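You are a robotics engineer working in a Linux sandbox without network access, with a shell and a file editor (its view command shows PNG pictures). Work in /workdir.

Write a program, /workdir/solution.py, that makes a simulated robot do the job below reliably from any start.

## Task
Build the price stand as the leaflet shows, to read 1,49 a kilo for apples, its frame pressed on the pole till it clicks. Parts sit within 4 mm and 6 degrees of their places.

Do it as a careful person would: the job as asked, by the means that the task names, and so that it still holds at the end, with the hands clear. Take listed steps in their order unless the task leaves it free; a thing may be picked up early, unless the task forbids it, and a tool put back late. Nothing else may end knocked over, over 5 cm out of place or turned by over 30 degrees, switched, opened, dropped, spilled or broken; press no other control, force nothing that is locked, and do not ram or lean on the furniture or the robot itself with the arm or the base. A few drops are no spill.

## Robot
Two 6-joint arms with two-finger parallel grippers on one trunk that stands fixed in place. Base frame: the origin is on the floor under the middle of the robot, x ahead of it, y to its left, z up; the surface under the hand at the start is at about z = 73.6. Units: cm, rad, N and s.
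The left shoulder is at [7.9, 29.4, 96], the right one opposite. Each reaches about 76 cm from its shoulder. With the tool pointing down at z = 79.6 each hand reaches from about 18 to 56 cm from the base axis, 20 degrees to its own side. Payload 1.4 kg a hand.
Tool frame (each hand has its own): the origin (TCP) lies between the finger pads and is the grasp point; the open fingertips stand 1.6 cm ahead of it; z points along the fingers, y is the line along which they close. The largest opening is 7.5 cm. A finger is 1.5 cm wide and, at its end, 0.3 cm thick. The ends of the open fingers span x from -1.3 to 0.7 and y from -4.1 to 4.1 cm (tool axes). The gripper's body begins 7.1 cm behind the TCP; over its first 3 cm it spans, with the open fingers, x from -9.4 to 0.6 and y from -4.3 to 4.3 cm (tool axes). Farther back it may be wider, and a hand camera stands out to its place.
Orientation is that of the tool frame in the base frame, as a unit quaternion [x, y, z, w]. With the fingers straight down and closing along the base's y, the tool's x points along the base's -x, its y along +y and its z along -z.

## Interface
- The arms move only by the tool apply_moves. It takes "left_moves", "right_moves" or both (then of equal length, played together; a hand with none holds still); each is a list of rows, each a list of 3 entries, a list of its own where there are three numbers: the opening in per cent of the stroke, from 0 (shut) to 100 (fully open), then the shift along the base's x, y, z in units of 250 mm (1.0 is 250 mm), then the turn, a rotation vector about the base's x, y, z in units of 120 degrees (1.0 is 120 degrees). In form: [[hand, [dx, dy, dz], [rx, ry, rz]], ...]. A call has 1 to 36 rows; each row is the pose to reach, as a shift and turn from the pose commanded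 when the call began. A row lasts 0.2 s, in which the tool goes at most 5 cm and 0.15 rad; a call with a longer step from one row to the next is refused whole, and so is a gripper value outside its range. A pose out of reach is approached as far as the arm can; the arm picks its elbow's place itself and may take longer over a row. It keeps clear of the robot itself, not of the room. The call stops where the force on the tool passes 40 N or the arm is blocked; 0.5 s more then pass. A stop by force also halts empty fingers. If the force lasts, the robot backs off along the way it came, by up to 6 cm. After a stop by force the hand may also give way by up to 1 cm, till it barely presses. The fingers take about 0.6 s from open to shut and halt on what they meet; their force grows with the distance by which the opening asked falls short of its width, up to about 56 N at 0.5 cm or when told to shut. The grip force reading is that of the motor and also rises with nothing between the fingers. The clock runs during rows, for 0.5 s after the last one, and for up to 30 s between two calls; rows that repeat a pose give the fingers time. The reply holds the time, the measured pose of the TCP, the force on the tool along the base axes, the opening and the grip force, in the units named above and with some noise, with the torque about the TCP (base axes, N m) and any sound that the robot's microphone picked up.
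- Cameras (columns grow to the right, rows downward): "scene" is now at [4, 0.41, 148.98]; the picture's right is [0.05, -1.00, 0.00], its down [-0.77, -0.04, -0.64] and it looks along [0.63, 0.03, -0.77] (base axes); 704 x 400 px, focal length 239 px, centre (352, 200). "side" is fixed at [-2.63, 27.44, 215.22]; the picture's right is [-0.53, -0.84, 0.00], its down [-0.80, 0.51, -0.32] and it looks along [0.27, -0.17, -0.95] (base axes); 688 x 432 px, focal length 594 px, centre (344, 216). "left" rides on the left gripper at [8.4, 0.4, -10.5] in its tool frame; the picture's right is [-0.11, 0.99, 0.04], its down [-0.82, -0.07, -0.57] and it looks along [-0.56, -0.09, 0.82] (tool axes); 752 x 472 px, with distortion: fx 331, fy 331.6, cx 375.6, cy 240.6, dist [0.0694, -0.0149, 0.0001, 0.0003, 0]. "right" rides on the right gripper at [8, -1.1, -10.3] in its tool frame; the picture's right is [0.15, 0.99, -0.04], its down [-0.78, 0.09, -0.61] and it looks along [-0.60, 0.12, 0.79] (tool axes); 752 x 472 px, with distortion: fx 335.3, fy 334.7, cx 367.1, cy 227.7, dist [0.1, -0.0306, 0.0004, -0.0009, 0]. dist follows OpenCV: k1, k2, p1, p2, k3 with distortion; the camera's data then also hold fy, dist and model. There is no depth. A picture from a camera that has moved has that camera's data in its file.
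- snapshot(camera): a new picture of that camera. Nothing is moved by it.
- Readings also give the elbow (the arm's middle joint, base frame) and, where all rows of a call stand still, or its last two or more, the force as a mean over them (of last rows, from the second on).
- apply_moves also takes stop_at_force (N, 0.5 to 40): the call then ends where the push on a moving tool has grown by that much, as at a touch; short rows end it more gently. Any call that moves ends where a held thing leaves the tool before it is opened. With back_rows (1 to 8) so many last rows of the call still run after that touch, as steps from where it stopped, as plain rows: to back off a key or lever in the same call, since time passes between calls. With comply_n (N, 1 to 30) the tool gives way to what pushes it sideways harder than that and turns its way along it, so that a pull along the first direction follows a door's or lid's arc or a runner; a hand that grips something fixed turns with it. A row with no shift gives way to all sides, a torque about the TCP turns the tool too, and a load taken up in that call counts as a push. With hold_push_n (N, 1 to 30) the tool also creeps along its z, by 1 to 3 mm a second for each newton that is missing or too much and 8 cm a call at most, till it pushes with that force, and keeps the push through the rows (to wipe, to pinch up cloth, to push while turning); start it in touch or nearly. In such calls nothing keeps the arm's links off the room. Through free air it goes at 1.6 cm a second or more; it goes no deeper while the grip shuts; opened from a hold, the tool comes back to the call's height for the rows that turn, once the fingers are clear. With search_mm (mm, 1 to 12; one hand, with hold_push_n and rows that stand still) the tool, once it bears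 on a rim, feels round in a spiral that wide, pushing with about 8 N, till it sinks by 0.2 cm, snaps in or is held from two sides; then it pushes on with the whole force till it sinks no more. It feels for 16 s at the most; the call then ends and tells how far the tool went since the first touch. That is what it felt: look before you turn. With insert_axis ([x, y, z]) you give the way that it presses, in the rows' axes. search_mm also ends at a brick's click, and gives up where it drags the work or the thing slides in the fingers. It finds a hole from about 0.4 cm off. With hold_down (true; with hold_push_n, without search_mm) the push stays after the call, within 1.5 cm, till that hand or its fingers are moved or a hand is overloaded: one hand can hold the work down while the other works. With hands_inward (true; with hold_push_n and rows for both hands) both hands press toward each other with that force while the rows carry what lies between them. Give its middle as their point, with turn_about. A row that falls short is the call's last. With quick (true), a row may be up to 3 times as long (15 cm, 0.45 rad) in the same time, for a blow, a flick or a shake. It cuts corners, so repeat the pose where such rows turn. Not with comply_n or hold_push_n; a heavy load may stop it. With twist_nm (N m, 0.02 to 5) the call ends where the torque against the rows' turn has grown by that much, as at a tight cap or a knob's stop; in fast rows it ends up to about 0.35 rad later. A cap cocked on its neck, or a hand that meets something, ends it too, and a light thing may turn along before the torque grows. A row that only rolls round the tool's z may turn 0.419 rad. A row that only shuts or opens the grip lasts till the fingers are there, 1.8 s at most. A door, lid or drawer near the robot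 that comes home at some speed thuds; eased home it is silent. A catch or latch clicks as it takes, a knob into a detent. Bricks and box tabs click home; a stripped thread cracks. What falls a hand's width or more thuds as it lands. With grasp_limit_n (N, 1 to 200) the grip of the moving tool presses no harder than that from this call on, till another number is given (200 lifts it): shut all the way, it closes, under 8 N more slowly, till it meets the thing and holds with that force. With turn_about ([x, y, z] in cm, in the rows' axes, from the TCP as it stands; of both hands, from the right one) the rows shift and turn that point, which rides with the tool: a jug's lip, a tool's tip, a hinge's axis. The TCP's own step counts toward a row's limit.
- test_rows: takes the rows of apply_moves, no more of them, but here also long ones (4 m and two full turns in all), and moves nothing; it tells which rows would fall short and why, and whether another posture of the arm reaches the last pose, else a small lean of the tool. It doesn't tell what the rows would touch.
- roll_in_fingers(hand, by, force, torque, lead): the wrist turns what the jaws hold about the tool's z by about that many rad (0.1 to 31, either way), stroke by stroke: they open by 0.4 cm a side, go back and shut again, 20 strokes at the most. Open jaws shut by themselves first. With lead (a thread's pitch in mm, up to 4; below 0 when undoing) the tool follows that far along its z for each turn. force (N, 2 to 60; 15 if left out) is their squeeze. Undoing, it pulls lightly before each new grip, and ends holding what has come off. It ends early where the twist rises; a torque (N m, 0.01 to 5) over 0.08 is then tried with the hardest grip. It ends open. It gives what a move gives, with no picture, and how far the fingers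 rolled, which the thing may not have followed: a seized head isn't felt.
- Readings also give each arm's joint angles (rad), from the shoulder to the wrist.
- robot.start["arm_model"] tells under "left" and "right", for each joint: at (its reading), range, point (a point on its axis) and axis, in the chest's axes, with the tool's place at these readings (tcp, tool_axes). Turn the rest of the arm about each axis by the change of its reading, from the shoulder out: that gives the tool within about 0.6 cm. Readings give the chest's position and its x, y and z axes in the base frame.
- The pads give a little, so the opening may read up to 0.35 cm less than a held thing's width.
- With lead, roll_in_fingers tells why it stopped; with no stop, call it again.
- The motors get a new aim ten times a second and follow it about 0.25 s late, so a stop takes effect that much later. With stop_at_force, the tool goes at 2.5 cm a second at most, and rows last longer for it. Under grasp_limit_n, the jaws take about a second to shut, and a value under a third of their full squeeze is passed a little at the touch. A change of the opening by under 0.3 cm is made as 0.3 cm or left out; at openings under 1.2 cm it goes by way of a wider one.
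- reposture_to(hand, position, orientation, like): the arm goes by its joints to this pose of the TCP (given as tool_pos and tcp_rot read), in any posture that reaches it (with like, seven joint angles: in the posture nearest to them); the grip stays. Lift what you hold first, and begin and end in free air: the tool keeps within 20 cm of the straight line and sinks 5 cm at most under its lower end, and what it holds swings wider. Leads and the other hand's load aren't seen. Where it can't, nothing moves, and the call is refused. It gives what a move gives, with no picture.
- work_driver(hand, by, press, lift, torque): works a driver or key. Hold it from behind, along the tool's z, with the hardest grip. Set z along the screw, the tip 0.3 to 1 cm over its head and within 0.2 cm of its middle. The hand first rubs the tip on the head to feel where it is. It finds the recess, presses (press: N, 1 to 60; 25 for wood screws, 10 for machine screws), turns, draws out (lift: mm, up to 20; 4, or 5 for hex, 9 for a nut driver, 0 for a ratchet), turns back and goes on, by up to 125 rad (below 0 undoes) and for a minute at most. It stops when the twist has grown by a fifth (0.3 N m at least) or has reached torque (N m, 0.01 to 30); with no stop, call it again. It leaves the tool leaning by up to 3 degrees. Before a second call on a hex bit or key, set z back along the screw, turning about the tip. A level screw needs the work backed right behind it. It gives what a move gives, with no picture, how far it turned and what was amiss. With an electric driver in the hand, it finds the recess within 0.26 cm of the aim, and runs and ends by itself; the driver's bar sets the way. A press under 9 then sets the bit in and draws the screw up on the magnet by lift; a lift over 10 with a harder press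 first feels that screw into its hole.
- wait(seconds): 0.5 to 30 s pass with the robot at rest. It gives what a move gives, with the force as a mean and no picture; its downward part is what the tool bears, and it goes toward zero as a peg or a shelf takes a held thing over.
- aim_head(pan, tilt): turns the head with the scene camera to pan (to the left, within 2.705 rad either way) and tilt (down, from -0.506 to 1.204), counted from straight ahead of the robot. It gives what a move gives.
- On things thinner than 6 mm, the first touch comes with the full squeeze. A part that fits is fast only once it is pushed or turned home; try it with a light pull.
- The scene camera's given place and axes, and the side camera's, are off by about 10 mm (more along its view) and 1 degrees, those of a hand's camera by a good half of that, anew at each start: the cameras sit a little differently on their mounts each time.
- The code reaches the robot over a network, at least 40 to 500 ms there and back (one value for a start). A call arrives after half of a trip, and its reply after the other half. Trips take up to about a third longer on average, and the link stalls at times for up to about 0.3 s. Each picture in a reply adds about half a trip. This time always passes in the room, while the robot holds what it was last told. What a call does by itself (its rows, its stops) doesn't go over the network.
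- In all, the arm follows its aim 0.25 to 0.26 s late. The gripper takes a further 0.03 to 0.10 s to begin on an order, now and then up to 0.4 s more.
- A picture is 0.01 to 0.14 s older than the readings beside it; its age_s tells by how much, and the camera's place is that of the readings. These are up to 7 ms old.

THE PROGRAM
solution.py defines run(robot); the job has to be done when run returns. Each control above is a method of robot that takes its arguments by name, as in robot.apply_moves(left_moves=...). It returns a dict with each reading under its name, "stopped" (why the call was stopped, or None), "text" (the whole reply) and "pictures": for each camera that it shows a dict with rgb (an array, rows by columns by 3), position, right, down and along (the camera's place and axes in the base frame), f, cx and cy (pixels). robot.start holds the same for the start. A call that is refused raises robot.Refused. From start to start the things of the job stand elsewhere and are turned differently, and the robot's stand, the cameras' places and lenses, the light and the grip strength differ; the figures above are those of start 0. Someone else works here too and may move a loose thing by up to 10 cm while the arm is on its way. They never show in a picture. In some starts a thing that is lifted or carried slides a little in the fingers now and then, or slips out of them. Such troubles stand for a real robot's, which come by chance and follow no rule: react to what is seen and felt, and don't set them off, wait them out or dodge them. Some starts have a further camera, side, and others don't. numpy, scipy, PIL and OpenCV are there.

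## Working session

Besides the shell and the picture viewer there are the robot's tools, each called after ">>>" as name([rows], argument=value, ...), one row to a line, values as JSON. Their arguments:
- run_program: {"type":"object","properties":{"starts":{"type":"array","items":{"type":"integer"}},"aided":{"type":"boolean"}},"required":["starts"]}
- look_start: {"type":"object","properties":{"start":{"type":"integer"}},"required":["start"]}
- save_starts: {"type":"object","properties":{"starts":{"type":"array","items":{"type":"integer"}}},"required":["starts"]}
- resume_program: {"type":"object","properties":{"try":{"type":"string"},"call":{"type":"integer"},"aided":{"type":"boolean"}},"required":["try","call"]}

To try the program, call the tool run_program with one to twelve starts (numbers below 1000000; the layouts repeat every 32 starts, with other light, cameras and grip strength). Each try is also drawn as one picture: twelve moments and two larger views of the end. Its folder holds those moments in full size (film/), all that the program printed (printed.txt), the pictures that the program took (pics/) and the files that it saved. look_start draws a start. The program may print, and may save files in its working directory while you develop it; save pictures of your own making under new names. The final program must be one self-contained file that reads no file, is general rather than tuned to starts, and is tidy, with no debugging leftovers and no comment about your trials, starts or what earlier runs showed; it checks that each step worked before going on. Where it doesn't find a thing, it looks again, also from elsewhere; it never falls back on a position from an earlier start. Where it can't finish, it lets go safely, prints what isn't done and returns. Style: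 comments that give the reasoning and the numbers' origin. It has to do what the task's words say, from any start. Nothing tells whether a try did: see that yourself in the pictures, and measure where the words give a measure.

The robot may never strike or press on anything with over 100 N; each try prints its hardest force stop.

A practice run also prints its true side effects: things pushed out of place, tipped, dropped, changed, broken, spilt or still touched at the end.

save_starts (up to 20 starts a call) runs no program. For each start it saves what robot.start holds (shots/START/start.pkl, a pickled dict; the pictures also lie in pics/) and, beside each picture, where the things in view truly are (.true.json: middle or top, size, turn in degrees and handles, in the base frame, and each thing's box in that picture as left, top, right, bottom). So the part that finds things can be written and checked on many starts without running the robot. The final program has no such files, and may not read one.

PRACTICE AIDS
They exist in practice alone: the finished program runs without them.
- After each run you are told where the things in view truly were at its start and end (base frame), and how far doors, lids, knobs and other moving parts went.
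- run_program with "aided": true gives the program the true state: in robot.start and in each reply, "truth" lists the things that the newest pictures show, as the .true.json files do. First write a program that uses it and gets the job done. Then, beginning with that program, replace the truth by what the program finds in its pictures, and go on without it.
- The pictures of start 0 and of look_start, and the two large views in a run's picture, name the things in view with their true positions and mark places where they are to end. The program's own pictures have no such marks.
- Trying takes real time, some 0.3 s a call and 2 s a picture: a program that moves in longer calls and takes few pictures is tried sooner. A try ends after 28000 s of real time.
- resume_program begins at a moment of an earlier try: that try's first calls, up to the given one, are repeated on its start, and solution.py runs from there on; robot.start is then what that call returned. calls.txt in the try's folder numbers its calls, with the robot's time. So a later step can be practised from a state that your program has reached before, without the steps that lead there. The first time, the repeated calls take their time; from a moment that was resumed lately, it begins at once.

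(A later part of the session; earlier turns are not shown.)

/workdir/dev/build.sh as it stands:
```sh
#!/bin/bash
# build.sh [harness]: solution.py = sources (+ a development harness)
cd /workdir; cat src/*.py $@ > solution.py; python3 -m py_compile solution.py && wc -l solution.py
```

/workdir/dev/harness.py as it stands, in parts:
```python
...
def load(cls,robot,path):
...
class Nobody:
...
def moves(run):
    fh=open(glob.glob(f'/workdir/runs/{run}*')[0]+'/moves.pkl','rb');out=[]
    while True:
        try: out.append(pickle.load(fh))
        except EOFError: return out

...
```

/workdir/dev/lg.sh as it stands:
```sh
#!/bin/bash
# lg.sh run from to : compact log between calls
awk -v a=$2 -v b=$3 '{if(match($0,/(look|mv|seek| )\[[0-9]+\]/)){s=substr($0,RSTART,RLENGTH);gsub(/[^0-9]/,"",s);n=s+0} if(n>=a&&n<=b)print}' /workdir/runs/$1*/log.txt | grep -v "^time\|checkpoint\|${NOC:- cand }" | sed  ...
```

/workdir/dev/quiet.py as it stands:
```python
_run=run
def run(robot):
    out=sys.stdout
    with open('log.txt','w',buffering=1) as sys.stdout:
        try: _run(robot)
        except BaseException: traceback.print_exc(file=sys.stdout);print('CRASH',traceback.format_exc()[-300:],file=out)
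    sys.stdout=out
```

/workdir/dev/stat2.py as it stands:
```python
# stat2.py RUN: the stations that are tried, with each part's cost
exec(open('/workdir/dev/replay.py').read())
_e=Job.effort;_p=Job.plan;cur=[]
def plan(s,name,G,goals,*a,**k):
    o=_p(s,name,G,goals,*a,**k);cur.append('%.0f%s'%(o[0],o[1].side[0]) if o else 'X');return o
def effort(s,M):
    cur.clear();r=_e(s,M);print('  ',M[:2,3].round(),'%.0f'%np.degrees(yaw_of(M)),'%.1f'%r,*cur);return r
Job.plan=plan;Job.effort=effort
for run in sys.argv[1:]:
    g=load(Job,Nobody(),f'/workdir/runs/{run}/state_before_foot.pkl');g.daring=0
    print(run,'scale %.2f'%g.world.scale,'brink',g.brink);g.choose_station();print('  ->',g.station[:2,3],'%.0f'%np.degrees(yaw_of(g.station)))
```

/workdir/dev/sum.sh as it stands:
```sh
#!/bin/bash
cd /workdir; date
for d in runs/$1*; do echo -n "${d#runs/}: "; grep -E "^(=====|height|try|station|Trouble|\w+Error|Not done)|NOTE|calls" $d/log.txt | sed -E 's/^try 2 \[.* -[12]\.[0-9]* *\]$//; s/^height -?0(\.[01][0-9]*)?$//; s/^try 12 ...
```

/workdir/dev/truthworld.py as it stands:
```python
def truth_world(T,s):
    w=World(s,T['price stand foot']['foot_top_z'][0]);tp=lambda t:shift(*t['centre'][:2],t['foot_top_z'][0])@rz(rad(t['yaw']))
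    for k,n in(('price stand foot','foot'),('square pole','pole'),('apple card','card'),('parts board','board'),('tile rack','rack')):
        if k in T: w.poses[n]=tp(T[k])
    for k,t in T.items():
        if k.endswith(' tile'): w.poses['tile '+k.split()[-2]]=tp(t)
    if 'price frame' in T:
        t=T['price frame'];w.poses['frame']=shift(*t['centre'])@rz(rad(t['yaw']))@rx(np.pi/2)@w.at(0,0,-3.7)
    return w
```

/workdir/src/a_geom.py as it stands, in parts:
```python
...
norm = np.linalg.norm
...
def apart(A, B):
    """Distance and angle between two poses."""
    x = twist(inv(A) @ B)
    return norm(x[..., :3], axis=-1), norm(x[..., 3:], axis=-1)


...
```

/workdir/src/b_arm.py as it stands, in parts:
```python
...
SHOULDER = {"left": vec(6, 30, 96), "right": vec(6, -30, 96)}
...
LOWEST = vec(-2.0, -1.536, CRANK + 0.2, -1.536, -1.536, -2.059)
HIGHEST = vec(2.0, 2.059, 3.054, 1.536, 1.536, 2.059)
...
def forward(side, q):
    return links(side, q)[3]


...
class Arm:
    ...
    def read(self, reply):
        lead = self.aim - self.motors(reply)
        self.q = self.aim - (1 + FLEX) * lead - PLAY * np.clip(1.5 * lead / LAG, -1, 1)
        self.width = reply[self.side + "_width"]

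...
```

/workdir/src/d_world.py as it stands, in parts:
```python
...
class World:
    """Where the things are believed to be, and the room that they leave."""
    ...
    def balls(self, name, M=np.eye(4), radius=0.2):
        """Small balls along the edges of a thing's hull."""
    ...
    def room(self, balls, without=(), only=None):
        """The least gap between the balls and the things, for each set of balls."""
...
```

```bash
cd /workdir && grep -h "look\[" runs/0{49,51,66,67,68}_*/log.txt | grep -o " [0-9.]*s S" | tr -d 'sS ' | sort -rn | head -5 | tr '\n' ' '; python3 - <<'E'
exec(open('/workdir/dev/replay.py').read())
new=World.room;gb=gap_between
ns={};exec(''.join(open(f).read() for f in sorted(glob.glob('/workdir/dev/src_068/*.py'))),ns)
g=load(Job,Nobody(),f'/workdir/runs/068_start574/state_before_card.pkl');a=g.left
q=np.random.default_rng(0).uniform(LOWEST,HIGHEST,(3000,6));b=a.balls(q,3)
for kw in ({},dict(without=['card']),dict(only=['board','card'])):
    print(abs(new(g.world,b,**kw)-ns['World'].room(g.world,b,**kw)).max(),new(g.world,b[0],**kw),new(g.world,b[:0],**kw))
print(abs(gb(b,b[0])-ns['gap_between'](b,b[0])).max(),gb(b[1],b[0]))
E
dev/build.sh dev/harness.py dev/quiet.py
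```

```text
53.7 49.3 47.9 47.9 46.6 8.462022833555238e-06 3.2644898891448975 []
8.462022833555238e-06 3.2644898891448975 []
8.581060415124853e-06 9.0 []
0.0017105183856731543 9.096435546875
2510 solution.py
```

>>> run_program(starts=[607,608,609,614,615,618,619,623,625,627,628,638])

```text
start 607: the program ran to its end; ended at 840 s after 336 calls; force stops 0; side effects: none; picture: runs/072_start607/film.png
truly, at the start (base frame, cm): price stand foot middle [58.0, -5.4, 75.6], turned 124.0 degrees; square pole middle [55.2, 16.5, 79.5], turned 106.0 degrees; figure one tile middle [47.3, -35.4, 78.0], turned -88.0 degrees; figure four tile middle [55.4, -35.2, 78.0], turned -88.0 degrees; figure nine tile middle [46.8, -20.5, 78.0], turned -88.0 degrees; kilo tile middle [55.1, -20.2, 78.0], turned -88.0 degrees; apple card middle [53.6, 32.0, 81.5], turned -67.0 degrees; price frame middle [40.8, 16.8, 75.7], turned 56.0 degrees; figure seven tile middle [47.1, -27.9, 78.0], turned -88.0 degrees; tile rack middle [51.1, -27.8, 75.4], turned -88.0 degrees; figure six tile middle [55.4, -27.7, 78.0], turned -88.0 degrees; parts board middle [50.6, 27.3, 75.8], turned -67.0 degrees
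truly, at the end (base frame, cm): price stand foot middle [32.1, -12.8, 75.6], turned -156.0 degrees; square pole middle [32.0, -12.8, 79.3], turned 25.0 degrees; figure one tile middle [28.6, -6.5, 88.1], turned -66.0 degrees; figure four tile middle [30.5, -10.8, 88.1], turned -66.0 degrees; figure nine tile middle [32.5, -15.2, 88.1], turned -66.0 degrees; kilo tile middle [34.5, -19.5, 88.1], turned -65.0 degrees; apple card middle [32.3, -12.7, 91.5], turned -66.0 degrees; price frame middle [32.0, -12.8, 86.0], turned -66.0 degrees; figure seven tile middle [47.2, -28.0, 78.0], turned -88.0 degrees

start 608: the program ran to its end; ended at 719 s after 308 calls; force stops 0; side effects: none; picture: runs/072_start608/film.png
truly, at the start (base frame, cm): price stand foot middle [42.3, 10.0, 75.1], turned -28.0 degrees; square pole middle [40.8, 26.0, 78.7], turned -90.0 degrees; figure one tile middle [43.0, -27.5, 77.4], turned -76.0 degrees; figure four tile middle [50.2, -25.8, 77.4], turned -76.0 degrees; figure nine tile middle [39.7, -14.1, 77.4], turned -76.0 degrees; kilo tile middle [48.1, -11.6, 77.4], turned -85.0 degrees; apple card middle [44.3, 40.0, 80.6], turned -87.0 degrees; price frame middle [35.9, 45.5, 75.6], turned -48.0 degrees; figure seven tile middle [41.3, -20.8, 77.4], turned -76.0 degrees; figure six tile middle [48.6, -19.0, 77.4], turned -76.0 degrees; parts board middle [40.2, 36.9, 75.2], turned -87.0 degrees; tile rack middle [44.9, -19.9, 74.9], turned -76.0 degrees; leaflet middle [66.5, 15.2, 86.9], turned -84.0 degrees
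truly, at the end (base frame, cm): price stand foot middle [28.7, 2.6, 75.1], turned -65.0 degrees; square pole middle [28.7, 2.6, 78.5], turned -154.0 degrees; figure one tile middle [25.3, 8.3, 86.6], turned -64.0 degrees; figure four tile middle [27.2, 4.4, 86.6], turned -64.0 degrees; figure nine tile middle [29.2, 0.4, 86.6], turned -64.0 degrees; kilo tile middle [31.1, -3.6, 86.6], turned -64.0 degrees; apple card middle [29.0, 2.7, 89.8], turned -64.0 degrees; price frame middle [28.7, 2.6, 84.7], turned -64.0 degrees; parts board middle [40.2, 36.9, 75.2], turned -87.0 degrees; figure seven tile middle [41.2, -20.9, 77.4], turned -76.0 degrees

start 609: the program ran to its end; ended at 917 s after 385 calls; force stops 0; side effects: none; picture: runs/072_start609/film.png
truly, at the start (base frame, cm): price stand foot middle [41.2, -0.3, 75.6], turned -21.0 degrees; square pole middle [50.9, 9.6, 79.3], turned -167.0 degrees; figure one tile middle [44.2, -22.6, 77.9], turned -99.0 degrees; figure four tile middle [49.5, -37.9, 77.9], turned -99.0 degrees; figure nine tile middle [52.8, -24.6, 77.9], turned 79.0 degrees; kilo tile middle [41.9, -36.7, 77.9], turned 81.0 degrees; apple card middle [54.3, 24.1, 81.2], turned -86.0 degrees; price frame middle [40.2, 25.8, 75.8], turned -130.0 degrees; parts board middle [50.1, 20.8, 75.7], turned -86.0 degrees; figure seven tile middle [43.1, -29.6, 77.9], turned -99.0 degrees; tile rack middle [46.9, -30.2, 75.4], turned -99.0 degrees; figure six tile middle [50.7, -30.9, 77.9], turned -99.0 degrees
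truly, at the end (base frame, cm): price stand foot middle [30.3, -2.1, 75.6], turned -25.0 degrees; square pole middle [30.3, -2.1, 79.1], turned 64.0 degrees; figure one tile middle [23.9, 0.3, 87.5], turned -25.0 degrees; figure four tile middle [28.0, -1.6, 87.5], turned -25.0 degrees; figure nine tile middle [32.1, -3.6, 87.5], turned -25.0 degrees; kilo tile middle [36.3, -5.5, 87.5], turned -26.0 degrees; apple card middle [30.5, -2.0, 90.8], turned -25.0 degrees; price frame middle [30.3, -2.1, 85.5], turned -25.0 degrees; figure seven tile middle [42.1, -29.6, 77.9], turned -97.0 degrees; figure six tile middle [50.2, -30.7, 77.9], turned -97.0 degrees; tile rack middle [46.3, -30.1, 75.4], turned -97.0 degrees

start 614: the program ran to its end; ended at 966 s after 363 calls; force stops 0; side effects: none; picture: runs/072_start614/film.png
truly, at the start (base frame, cm): price stand foot middle [57.3, 9.1, 74.8], turned 59.0 degrees; square pole middle [53.9, 24.1, 78.7], turned -1.0 degrees; figure one tile middle [34.9, -20.4, 77.2], turned -106.0 degrees; figure four tile middle [42.7, -22.6, 77.2], turned -106.0 degrees; figure nine tile middle [38.7, -5.7, 77.2], turned -106.0 degrees; kilo tile middle [47.2, -8.0, 77.2], turned -106.0 degrees; apple card middle [58.3, 37.1, 80.7], turned -85.0 degrees; price frame middle [42.3, 10.8, 74.2], turned -68.0 degrees; figure seven tile middle [36.7, -13.0, 77.2], turned -106.0 degrees; figure six tile middle [45.1, -15.4, 77.2], turned -106.0 degrees; parts board middle [53.8, 33.5, 74.9], turned -85.0 degrees; tile rack middle [40.9, -14.2, 74.6], turned -106.0 degrees
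truly, at the end (base frame, cm): price stand foot middle [32.1, 30.1, 74.8], turned 25.0 degrees; square pole middle [32.1, 30.1, 78.5], turned -64.0 degrees; figure one tile middle [28.4, 36.4, 87.4], turned -64.0 degrees; figure four tile middle [30.5, 32.1, 87.4], turned -64.0 degrees; figure nine tile middle [32.6, 27.8, 87.4], turned -64.0 degrees; kilo tile middle [34.7, 23.3, 87.4], turned -64.0 degrees; apple card middle [32.4, 30.3, 90.9], turned -64.0 degrees; price frame middle [32.1, 30.1, 85.3], turned -64.0 degrees

start 615: the program ran to its end; ended at 785 s after 311 calls; force stops 0; side effects: none; picture: runs/072_start615/film.png
truly, at the start (base frame, cm): price stand foot middle [56.3, -3.2, 74.9], turned 160.0 degrees; square pole middle [45.7, 19.9, 78.3], turned -124.0 degrees; figure one tile middle [50.1, -32.7, 77.0], turned -84.0 degrees; figure four tile middle [57.5, -31.7, 77.0], turned -83.0 degrees; figure nine tile middle [48.5, -19.2, 77.0], turned -83.0 degrees; kilo tile middle [55.7, -18.3, 77.0], turned -83.0 degrees; apple card middle [55.4, 30.2, 80.2], turned -116.0 degrees; price frame middle [39.4, -4.4, 74.4], turned 82.0 degrees; figure seven tile middle [49.4, -25.9, 77.0], turned -83.0 degrees; parts board middle [50.4, 29.5, 74.9], turned -116.0 degrees; tile rack middle [53.0, -25.5, 74.7], turned -83.0 degrees; figure six tile middle [56.6, -25.0, 77.0], turned -83.0 degrees
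truly, at the end (base frame, cm): price stand foot middle [28.5, 8.0, 74.9], turned 155.0 degrees; square pole middle [28.5, 8.0, 78.2], turned 155.0 degrees; figure one tile middle [22.5, 10.3, 86.1], turned -25.0 degrees; figure four tile middle [26.4, 8.5, 86.1], turned -25.0 degrees; figure nine tile middle [30.2, 6.6, 86.1], turned -25.0 degrees; kilo tile middle [34.1, 4.7, 86.1], turned -25.0 degrees; apple card middle [28.7, 8.2, 89.3], turned -25.0 degrees; price frame middle [28.5, 8.0, 84.2], turned -25.0 degrees; figure seven tile middle [49.0, -25.9, 77.0], turned -84.0 degrees; parts board middle [50.4, 29.5, 74.9], turned -116.0 degrees

start 618: the program ran to its end; ended at 265 s after 49 calls; force stops 0; side effects: none; picture: runs/072_start618/film.png
truly, at the start (base frame, cm): price stand foot middle [58.2, 8.3, 76.2], turned 134.0 degrees; square pole middle [47.2, 24.1, 80.1], turned -110.0 degrees; figure one tile middle [43.9, -26.1, 78.6], turned -79.0 degrees; figure four tile middle [51.8, -24.6, 78.6], turned -79.0 degrees; figure nine tile middle [41.1, -11.4, 78.6], turned -79.0 degrees; kilo tile middle [49.3, -9.9, 78.6], turned -79.0 degrees; apple card middle [55.3, 37.4, 82.1], turned -104.0 degrees; price frame middle [34.9, 24.9, 75.7], turned -108.0 degrees; figure seven tile middle [42.5, -18.8, 78.6], turned -79.0 degrees; tile rack middle [46.5, -18.0, 76.0], turned -79.0 degrees; figure six tile middle [50.7, -17.2, 78.6], turned -79.0 degrees; parts board middle [50.0, 35.5, 76.3], turned -104.0 degrees
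truly, at the end (base frame, cm): price stand foot middle [57.6, -2.0, 76.2], turned 125.0 degrees; square pole middle [47.2, 24.1, 80.1], turned -110.0 degrees; figure one tile middle [43.9, -26.1, 78.6], turned -79.0 degrees; figure four tile middle [51.8, -24.6, 78.6], turned -79.0 degrees; figure nine tile middle [41.1, -11.4, 78.6], turned -79.0 degrees; kilo tile middle [49.3, -9.9, 78.6], turned -79.0 degrees; apple card middle [55.3, 37.4, 82.1], turned -104.0 degrees; price frame middle [34.9, 24.9, 75.7], turned -108.0 degrees; parts board middle [50.0, 35.5, 76.3], turned -104.0 degrees

start 619: the program ran to its end; ended at 865 s after 329 calls; force stops 0; side effects: none; picture: runs/072_start619/film.png
truly, at the start (base frame, cm): price stand foot middle [51.1, 1.1, 75.6], turned 175.0 degrees; square pole middle [45.7, 14.6, 79.2], turned -81.0 degrees; figure one tile middle [40.0, -31.7, 77.9], turned -78.0 degrees; figure four tile middle [47.6, -30.1, 77.9], turned -78.0 degrees; figure nine tile middle [44.7, -16.5, 77.9], turned -78.0 degrees; kilo tile middle [38.1, -16.8, 77.9], turned -72.0 degrees; apple card middle [49.9, 28.4, 81.1], turned -89.0 degrees; price frame middle [73.9, 31.8, 75.2], turned 93.0 degrees; figure seven tile middle [38.6, -24.9, 77.9], turned -78.0 degrees; figure six tile middle [46.2, -23.3, 77.9], turned -78.0 degrees; tile rack middle [42.5, -24.0, 75.5], turned -78.0 degrees; parts board middle [45.6, 25.5, 75.7], turned -89.0 degrees; leaflet middle [73.4, -9.3, 87.4], turned -88.0 degrees
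truly, at the end (base frame, cm): price stand foot middle [31.0, 1.5, 75.6], turned 65.0 degrees; square pole middle [31.0, 1.5, 79.0], turned -25.0 degrees; figure one tile middle [24.8, 3.8, 87.1], turned -25.0 degrees; figure four tile middle [28.8, 2.0, 87.1], turned -25.0 degrees; figure nine tile middle [32.8, 0.2, 87.1], turned -25.0 degrees; kilo tile middle [36.9, -1.7, 87.1], turned -25.0 degrees; apple card middle [31.2, 1.8, 90.4], turned -25.0 degrees; price frame middle [31.0, 1.5, 85.2], turned -25.0 degrees; figure seven tile middle [38.6, -24.9, 77.9], turned -78.0 degrees; parts board middle [45.6, 25.5, 75.7], turned -89.0 degrees

start 623: the program ran to its end; ended at 908 s after 322 calls; force stops 0; side effects: none; picture: runs/072_start623/film.png
truly, at the start (base frame, cm): price stand foot middle [35.7, 9.7, 76.0], turned -6.0 degrees; square pole middle [45.5, 22.0, 79.6], turned 160.0 degrees; figure one tile middle [51.9, -15.6, 78.2], turned 68.0 degrees; figure four tile middle [46.6, -28.6, 78.2], turned -112.0 degrees; figure nine tile middle [44.9, -12.8, 78.2], turned -112.0 degrees; kilo tile middle [39.7, -25.8, 78.2], turned 68.0 degrees; apple card middle [55.8, 32.2, 81.4], turned -118.0 degrees; price frame middle [40.8, 34.8, 76.1], turned -19.0 degrees; figure seven tile middle [42.3, -19.3, 78.2], turned -112.0 degrees; parts board middle [50.6, 31.7, 76.1], turned -118.0 degrees; figure six tile middle [49.2, -22.1, 78.2], turned -112.0 degrees; tile rack middle [45.8, -20.7, 75.8], turned -112.0 degrees
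truly, at the end (base frame, cm): price stand foot middle [35.7, 9.7, 76.0], turned -6.0 degrees; square pole middle [35.7, 9.7, 79.4], turned 174.0 degrees; figure one tile middle [29.0, 9.9, 87.5], turned -6.0 degrees; figure four tile middle [33.3, 9.4, 87.5], turned -6.0 degrees; figure nine tile middle [37.8, 8.9, 87.5], turned -6.0 degrees; kilo tile middle [42.3, 8.4, 87.5], turned -6.0 degrees; apple card middle [35.7, 9.9, 90.8], turned -6.0 degrees; price frame middle [35.7, 9.7, 85.6], turned -6.0 degrees; parts board middle [51.2, 31.4, 76.1], turned -119.0 degrees

start 625: the program ran to its end; ended at 783 s after 323 calls; force stops 0; side effects: none; picture: runs/072_start625/film.png
truly, at the start (base frame, cm): price stand foot middle [45.1, 5.5, 75.8], turned -105.0 degrees; square pole middle [57.1, 21.4, 79.5], turned 1.0 degrees; figure one tile middle [39.4, -24.4, 78.1], turned -64.0 degrees; figure four tile middle [46.6, -20.9, 78.1], turned -64.0 degrees; figure nine tile middle [33.1, -11.3, 78.1], turned -64.0 degrees; kilo tile middle [40.4, -7.8, 78.1], turned -64.0 degrees; apple card middle [63.0, 35.3, 81.5], turned -96.0 degrees; price frame middle [48.0, 32.5, 75.9], turned -120.0 degrees; figure seven tile middle [36.2, -17.8, 78.1], turned -64.0 degrees; figure six tile middle [43.5, -14.4, 78.1], turned -64.0 degrees; tile rack middle [40.0, -16.0, 75.6], turned -64.0 degrees
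truly, at the end (base frame, cm): price stand foot middle [45.1, 5.5, 75.8], turned -105.0 degrees; square pole middle [45.1, 5.5, 79.3], turned -15.0 degrees; figure one tile middle [38.3, 6.8, 87.8], turned -16.0 degrees; figure four tile middle [42.7, 5.6, 87.8], turned -16.0 degrees; figure nine tile middle [47.2, 4.3, 87.8], turned -16.0 degrees; kilo tile middle [51.6, 3.0, 87.8], turned -16.0 degrees; apple card middle [45.2, 5.8, 91.2], turned -16.0 degrees; price frame middle [45.1, 5.5, 85.8], turned -16.0 degrees; figure seven tile middle [36.2, -17.9, 78.1], turned -64.0 degrees

start 627: the program ran to its end; ended at 722 s after 305 calls; force stops 0; side effects: none; picture: runs/072_start627/film.png
truly, at the start (base frame, cm): price stand foot middle [57.9, -0.6, 75.7], turned 98.0 degrees; square pole middle [57.8, 22.5, 79.1], turned -64.0 degrees; figure one tile middle [40.2, -26.2, 77.8], turned -120.0 degrees; figure four tile middle [46.6, -29.9, 77.8], turned -120.0 degrees; figure nine tile middle [46.8, -14.6, 77.8], turned -119.0 degrees; kilo tile middle [53.3, -18.4, 77.8], turned -120.0 degrees; apple card middle [53.4, 32.9, 80.9], turned -70.0 degrees; price frame middle [38.9, 12.9, 75.2], turned -138.0 degrees; figure seven tile middle [43.5, -20.4, 77.8], turned -120.0 degrees; figure six tile middle [49.9, -24.1, 77.8], turned -120.0 degrees; tile rack middle [46.6, -22.2, 75.5], turned -120.0 degrees; parts board middle [53.6, 28.8, 75.8], turned -61.0 degrees
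truly, at the end (base frame, cm): price stand foot middle [31.5, -8.3, 75.7], turned 135.0 degrees; square pole middle [31.5, -8.3, 78.9], turned 45.0 degrees; figure one tile middle [26.6, -4.2, 86.7], turned -44.0 degrees; figure four tile middle [29.6, -7.1, 86.7], turned -45.0 degrees; figure nine tile middle [32.6, -10.1, 86.7], turned -45.0 degrees; kilo tile middle [35.7, -13.1, 86.7], turned -45.0 degrees; apple card middle [31.6, -8.2, 89.8], turned -45.0 degrees; price frame middle [31.5, -8.3, 84.8], turned -45.0 degrees

start 628: the program ran to its end; ended at 851 s after 329 calls; force stops 0; side effects: none; picture: runs/072_start628/film.png
truly, at the start (base frame, cm): price stand foot middle [46.8, 7.9, 76.0], turned -95.0 degrees; square pole middle [47.9, 30.2, 79.9], turned 152.0 degrees; figure one tile middle [45.4, -26.5, 78.4], turned -82.0 degrees; figure four tile middle [53.6, -25.4, 78.4], turned -82.0 degrees; figure nine tile middle [43.4, -11.4, 78.4], turned -82.0 degrees; kilo tile middle [51.8, -10.2, 78.4], turned -82.0 degrees; apple card middle [59.3, 38.0, 81.9], turned -122.0 degrees; price frame middle [42.2, 46.3, 75.9], turned 18.0 degrees; figure seven tile middle [44.4, -18.9, 78.4], turned -82.0 degrees; tile rack middle [48.5, -18.4, 75.7], turned -82.0 degrees; figure six tile middle [52.8, -17.8, 78.4], turned -82.0 degrees; parts board middle [53.6, 37.8, 76.1], turned -122.0 degrees; leaflet middle [72.4, -1.0, 87.5], turned -88.0 degrees
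truly, at the end (base frame, cm): price stand foot middle [29.7, -5.5, 76.0], turned -95.0 degrees; square pole middle [29.7, -5.5, 79.7], turned 85.0 degrees; figure one tile middle [22.4, -5.4, 88.6], turned -5.0 degrees; figure four tile middle [27.1, -5.8, 88.6], turned -5.0 degrees; figure nine tile middle [32.0, -6.3, 88.6], turned -5.0 degrees; kilo tile middle [36.9, -6.7, 88.6], turned -5.0 degrees; apple card middle [29.8, -5.1, 92.1], turned -5.0 degrees; price frame middle [29.7, -5.5, 86.5], turned -5.0 degrees; parts board middle [53.5, 37.9, 76.1], turned -123.0 degrees

start 638: the program ran to its end; ended at 999 s after 396 calls; force stops 0; side effects: none; picture: runs/072_start638/film.png
truly, at the start (base frame, cm): price stand foot middle [48.9, 5.4, 76.6], turned -101.0 degrees; square pole middle [57.9, 24.0, 80.4], turned 105.0 degrees; figure one tile middle [45.8, -26.8, 78.9], turned -71.0 degrees; figure four tile middle [53.4, -24.1, 78.9], turned -71.0 degrees; figure nine tile middle [40.9, -12.7, 78.9], turned -71.0 degrees; kilo tile middle [48.8, -9.9, 78.9], turned -71.0 degrees; apple card middle [60.5, 39.3, 82.4], turned -82.0 degrees; price frame middle [46.4, 27.8, 76.7], turned -20.0 degrees; figure seven tile middle [43.4, -19.7, 78.9], turned -71.0 degrees; tile rack middle [47.2, -18.4, 76.3], turned -71.0 degrees; figure six tile middle [51.2, -17.0, 78.9], turned -71.0 degrees; parts board middle [56.3, 35.6, 76.7], turned -82.0 degrees
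truly, at the end (base frame, cm): price stand foot middle [30.2, -25.9, 76.6], turned 175.0 degrees; square pole middle [30.2, -25.9, 80.2], turned -6.0 degrees; figure one tile middle [23.0, -25.7, 88.9], turned -6.0 degrees; figure four tile middle [27.8, -26.2, 88.9], turned -6.0 degrees; figure nine tile middle [32.5, -26.7, 88.9], turned -6.0 degrees; kilo tile middle [37.3, -27.2, 88.9], turned -6.0 degrees; apple card middle [30.3, -25.5, 92.4], turned -6.0 degrees; price frame middle [30.2, -25.9, 86.8], turned -6.0 degrees; figure seven tile middle [43.5, -19.7, 78.9], turned -71.0 degrees; parts board middle [55.4, 36.4, 76.7], turned -97.0 degrees
```

```bash
cd /workdir; dev/sum.sh 072
```

```text
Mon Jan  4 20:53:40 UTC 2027
072_start607: |su |fo |po |fr try 2 [-0.27 0.21 -0.23] |on |fo |ni |ki |ca height -0.25 |ch time 1420 calls 336 
072_start608: |su |fo |po |fr |on |fo |ni |ki |ca height -0.25 |ch time 1337 calls 308 
072_start609: |su |fo  [29] SLIP |fo |po |fr ! the frame can't be seen where expected |fr |on height -0.25 |fo  [204] SLIP |fo height -0.24 |ni |ki |ca height -0.2 |ch height -0.21 time 1565 calls 385 
072_start614: |su |fo |po |fr |on ! the tile one didn't come up as it should |on |fo |ni |ki |ca |ch height -0.21 time 1573 calls 363 
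072_start615: |su |fo |po |fr try 17 |on |fo |ni |ki |ca |ch time 1379 calls 311 
072_start618: |su |fo  [24] ['stopped in row 12 (right hand): the arm was blocked; the commanded pose is now the measured one'] ! the right arm was stopped (stopped in row 12 (right hand): the arm was blocked; the commanded pose is now the measured one) |fo  [29] SLIP ! the foot can't change hands |fo ! no hand can reach the foot |fo ! no hand can reach the foot |fo ! no hand can reach the foot |fo ! no hand can reach the foot |fo ! no hand can reach the foot |fo ! no hand can reach the foot |fo ! no hand can reach the foot Not done: foot, pole, frame, tile one, tile four, tile nine, tile kilo, card, check time 595 calls 49 
072_start619: |su |fo |po try rock |fr try 17 |on height -0.25 |fo |ni |ki |ca try 2 [ 0.79 -0.24 0.5 ] |ch time 1510 calls 329 
072_start623: |su |fo |po |fr try 2 [ 0. 0.05 -0.94] try 17 |on |fo |ni |ki |ca |ch time 1588 calls 322 
072_start625: |su |fo |po |fr try 2 [ 0.16 0.06 -0.91] |on height -0.22 |fo |ni |ki |ca height -0.22 |ch time 1392 calls 323 
072_start627: |su |fo |po |fr |on |fo |ni |ki |ca height -0.25 |ch height -0.28 time 1328 calls 305 
072_start628: |su |fo |po |fr |on |fo |ni |ki |ca |ch time 1509 calls 329 
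072_start638: |su |fo  [23] SLIP |fo |po try 2 [-0.07 -0.16 -0.97] try rock |fr  [104] SLIP |fr try 17 |on |fo |ni |ki |ca |ch height -0.21 time 1657 calls 396 
```

```bash
cd /workdir; dev/lg.sh 072_start618 10 40 220 | head -60; python3 dev/stat2.py 072_start618
```

```text
 look[10] r S[0.7] rack:0.7 dr[-0.9 -0. 0.5 0.1 -0.8 6.5] d_rack[-0.0 -0.1 0. 0.0 -0. 0.5]
 seek[10] leaflet scene True 1.5s table
 seek[10] frame scene True 0.9s table
 seek[10] card left True 2.5s board
 seek[10] pole left True 2.2s board
 seek[10] tile 1 right True 1.9s rack
 seek[10] tile 2 right True 1.4s rack
 seek[10] tile 3 right True 1.8s rack
 seek[10] tile 4 right True 3.2s rack
 seek[10] tile 5 right True 1.5s rack
 seek[10] tile 6 right True 0.8s rack
 figure card left apples
 figure tile 1 right nine
 figure tile 2 right seven
 figure tile 3 right one
 figure tile 4 right kilo
 figure tile 5 right six
 figure tile 6 right four
===== foot
 mv[11] l travel 25.6 miss [-0.0 -0.0 -0.4] F [1.9, 1.8, 0.4]
 mv[12] r travel 34.4 miss [-0.0 0.0 -0.3] F [-5.1, -3.0, -0.5]
 look[13] r S[0.8] foot:0.8 dr[0.6 0.2 0.1 0.4 -0.0 0.4] d_foot[0.1 0.1 -0. 0.0 0.0 0.4]
 mv[14] r trace 2.3 miss [-0.0 -0.2 -0.2] F [-4.1, -2.6, 0.7]
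 look[15] r S[0.8] foot:0.8 dr[0.0 0. -0.0 -0.1 0.0 0.2] d_foot[0. 0.0 -0. 0.0 -0.0 0.0]
 mv[16] r settle 0.4 miss [-0.2 -0.0 -0.1] F [-2.6, -1.2, -0.2] w5.30
 mv[17] r trace 3.5 miss [-0.2 -0.0 -0.3] F [-5.2, -4.6, 0.6]
 look[18] r S[0.8] foot:0.8 dr[0.0 0.0 0.0 -0.0 0.2 0.0] d_foot[0.0 0.0 0. 0.0 0. 0.0]
 mv[19] r settle 0.5 miss [-0.3 -0.1 -0.4] F [-2.3, -1.8, 0.2] w5.30
 mv[20] r settle 0.6 miss [0.1 0.2 0.3] F [-2.5, -1.4, 0.0] w5.30
 mv[21] r settle 0.4 miss [-0.0 -0.0 -0.1] F [1.4, 1.9, 0.8] w5.30
 mv[22] r grip 0.0 miss [-0.0 -0.1 -0.1] F [-1.6, 0.2, 0.0] w2.69
 [24] apply_moves: NOTE ['stopped in row 12 (right hand): the arm was blocked; the commanded pose is now the measured one']
Trouble with the foot: the right arm was stopped (stopped in row 12 (right hand): the arm was blocked; the commanded pose is now the measured one)
===== foot
 mv[28] r trace 5.0 miss [-0.4 -0.4 -0.6] F [-0.6, 0.0, -14.7]
 [29] apply_moves: NOTE ['stopped in row 11 (right hand): the held thing left the tool; the commanded pose is now the measured one']
 mv[32] r travel 58.7 miss [0.7 -0.8 2.7] F [1.4, -2.3, 1.0]
 seek[34] board scene True 4.1s table
 seek[34] rack scene True 5.0s table
Trouble with the foot: the foot can't change hands
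===== foot
 seek[37] foot scene True 0.4s table
 seek[37] board scene True 0.8s table
 seek[37] rack scene True 1.2s table
Trouble with the foot: no hand can reach the foot
===== foot
 seek[39] foot scene True 0.4s table
 seek[39] board scene True 0.8s table
 seek[39] rack scene True 1.5s table
Trouble with the foot: no hand can reach the foot
===== foot
072_start618 scale 1.04 brink [22.75 -0.09]
   [ 19. -38.] -84 104.7 X X 8r 2r 2r 2r X
   [32.  0.] -65 50.8 4l 8l 2r 2r 2r 2r X
   [32.  2.] -5 31.6 4l 8l 2r 2r 6r 3l 7l
   [ 36. -36.] -45 29.5 6r 8l 2r 2r 2r 3r 7l
   [32.  0.] -145 53.2 4l 8l 4r 3r 2r 2r X
   [42.  4.] -25 86.8 4l X 6r 5r 5l 7r X
   [32. -2.] -105 51.7 4l 8l 3r 2r 2r 2r X
   [ 30. -12.] -85 50.6 4l 8l 2r 2r 2r 2r X
   [32. -2.] -25 56.3 4l 8l 2r 2r 7r 3l X
   [ 34. -34.] -65 34.4 6r 8l 2r 2r 2r 2r 12l
   [33.  2.] -5 31.8 4l 8l 2r 2r 6r 3l 7l
   [32.  3.] -5 29.3 4l 8l 2r 2r 3r 3l 7l
   [31.  2.] -5 32.3 4l 8l 2r 2r 6r 3l 7l
   [32.  1.] -5 32.3 4l 8l 2r 2r 6r 3l 7l
   [ 37. -36.] -45 29.5 6r 8l 2r 2r 2r 3r 7l
   [ 36. -35.] -45 29.5 6r 8l 2r 2r 2r 3r 7l
   [ 35. -36.] -45 29.2 6r 8l 2r 2r 2r 3r 7l
   [ 36. -37.] -45 29.5 6r 8l 2r 2r 2r 3r 7l
   [ 35. -34.] -65 30.2 6r 8l 2r 2r 2r 2r 8l
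   [ 34. -33.] -65 52.1 6r 8l 2r 2r 2r 2r X
   [ 33. -34.] -65 52.1 6r 8l 2r 2r 2r 2r X
   [ 34. -35.] -65 29.5 6r 8l 2r 2r 2r 2r 7l
  -> [32.  2.] -5
```

View /workdir/runs/072_start618/film.png

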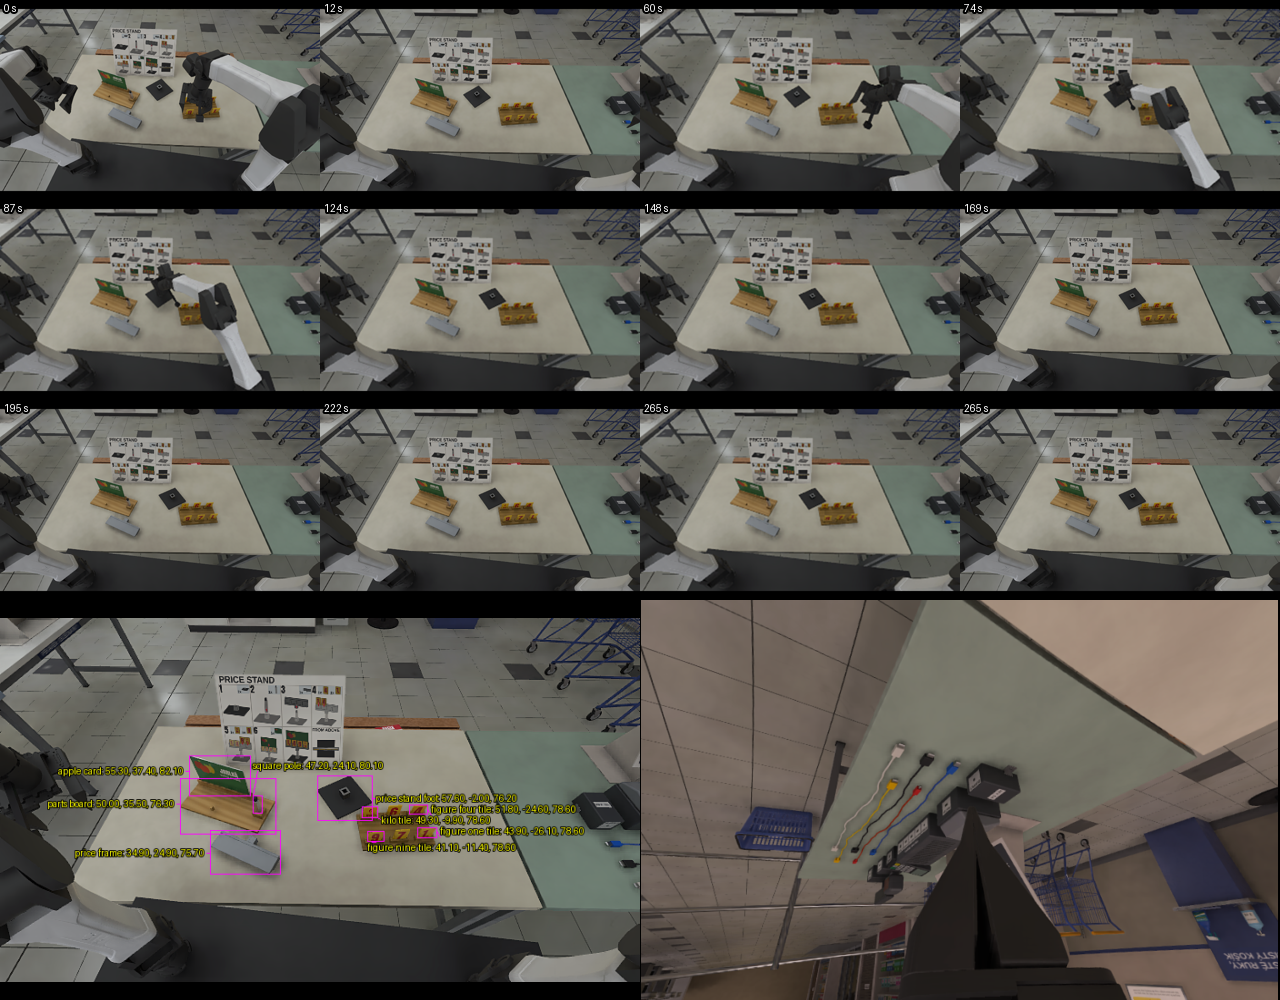

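```bash
cd /workdir && cat > /tmp/f1.py <<'E'
exec(open('/workdir/dev/replay.py').read())
rows=[]
for d in sorted(glob.glob('/workdir/runs/0[4-7]*_start*')):
    run=d.split('/')[-1]
    if not os.path.exists(d+'/state_before_foot.pkl') or not os.path.exists(d+'/moves.pkl'): continue
    M=moves(run);k=next((i for i,m in enumerate(M) if m[-1]=='foot'),None)
    if k is None: continue
    n,side,q0,path,q,aim,lag,held=M[k];q0=M[k-1][4]
    r=norm((forward(side,q0)[:3,3]-SHOULDER[side])[:2])
    f=d+'/log.txt' if os.path.exists(d+'/log.txt') else d+'/printed.txt'
    t=[l[24:110].strip()[-60:] for l in open(f) if l.startswith('Trouble with the foot')]
    rows.append((r,run,side,round(apart(forward(side,q),forward(side,aim))[0],1),['BLOCKED' if 'block' in x else 'slip' if 'held' in x else x for x in t][:3]))
for r in sorted(rows)[::-1][:30]: print('%.0f'%r[0],*r[1:])
print(len(rows),[('%.0f'%r[0],r[-1]) for r in sorted(rows)[::-1][30:] if r[-1]])
E
python3 /tmp/f1.py; grep -l "was blocked" runs/0[4-7]*/log.txt runs/0[4-7]*/printed.txt
```

```text
65 072_start618 right 16.4 ['BLOCKED', "he foot can't change hands", 'o hand can reach the foot']
60 051_start499 left 12.0 []
60 044_start391 left 13.0 []
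60 072_start627 right 11.9 []
60 040_start179 right 11.8 []
60 066_start531 right 12.5 []
60 043_start339 right 11.9 []
59 071_start595 right 11.7 []
59 044_start403 right 12.6 []
58 072_start607 right 15.5 []
58 066_start543 right 14.0 []
57 049_start479 right 15.4 []
57 041_start223 right 13.8 []
57 051_start511 right 13.9 []
57 068_start563 left 11.9 ["he foot can't be seen where expected"]
57 072_start615 right 11.1 []
57 051_start487 right 10.9 []
57 071_start583 right 11.1 ['slip']
57 066_start519 right 10.8 []
57 068_start574 right 12.9 []
57 066_start542 right 12.5 []
57 051_start510 right 12.5 []
56 046_start426 left 13.0 []
56 051_start490 left 13.2 []
56 043_start330 left 13.0 []
56 068_start571 left 11.8 []
56 044_start394 left 13.1 []
56 071_start586 left 13.0 []
56 043_start347 left 11.9 []
56 067_start554 left 13.3 []
116 [('53', ['slip', 'slip', 'slip']), ('49', ['slip']), ('49', ["he foot can't be seen where expected"]), ('47', ['slip']), ('46', ['slip']), ('46', ['slip']), ('41', ["he foot can't be seen where expected"]), ('38', ['slip'])]
runs/040_start177/log.txt
runs/051_start510/log.txt
runs/072_start618/log.txt
runs/057_start510/printed.txt
```

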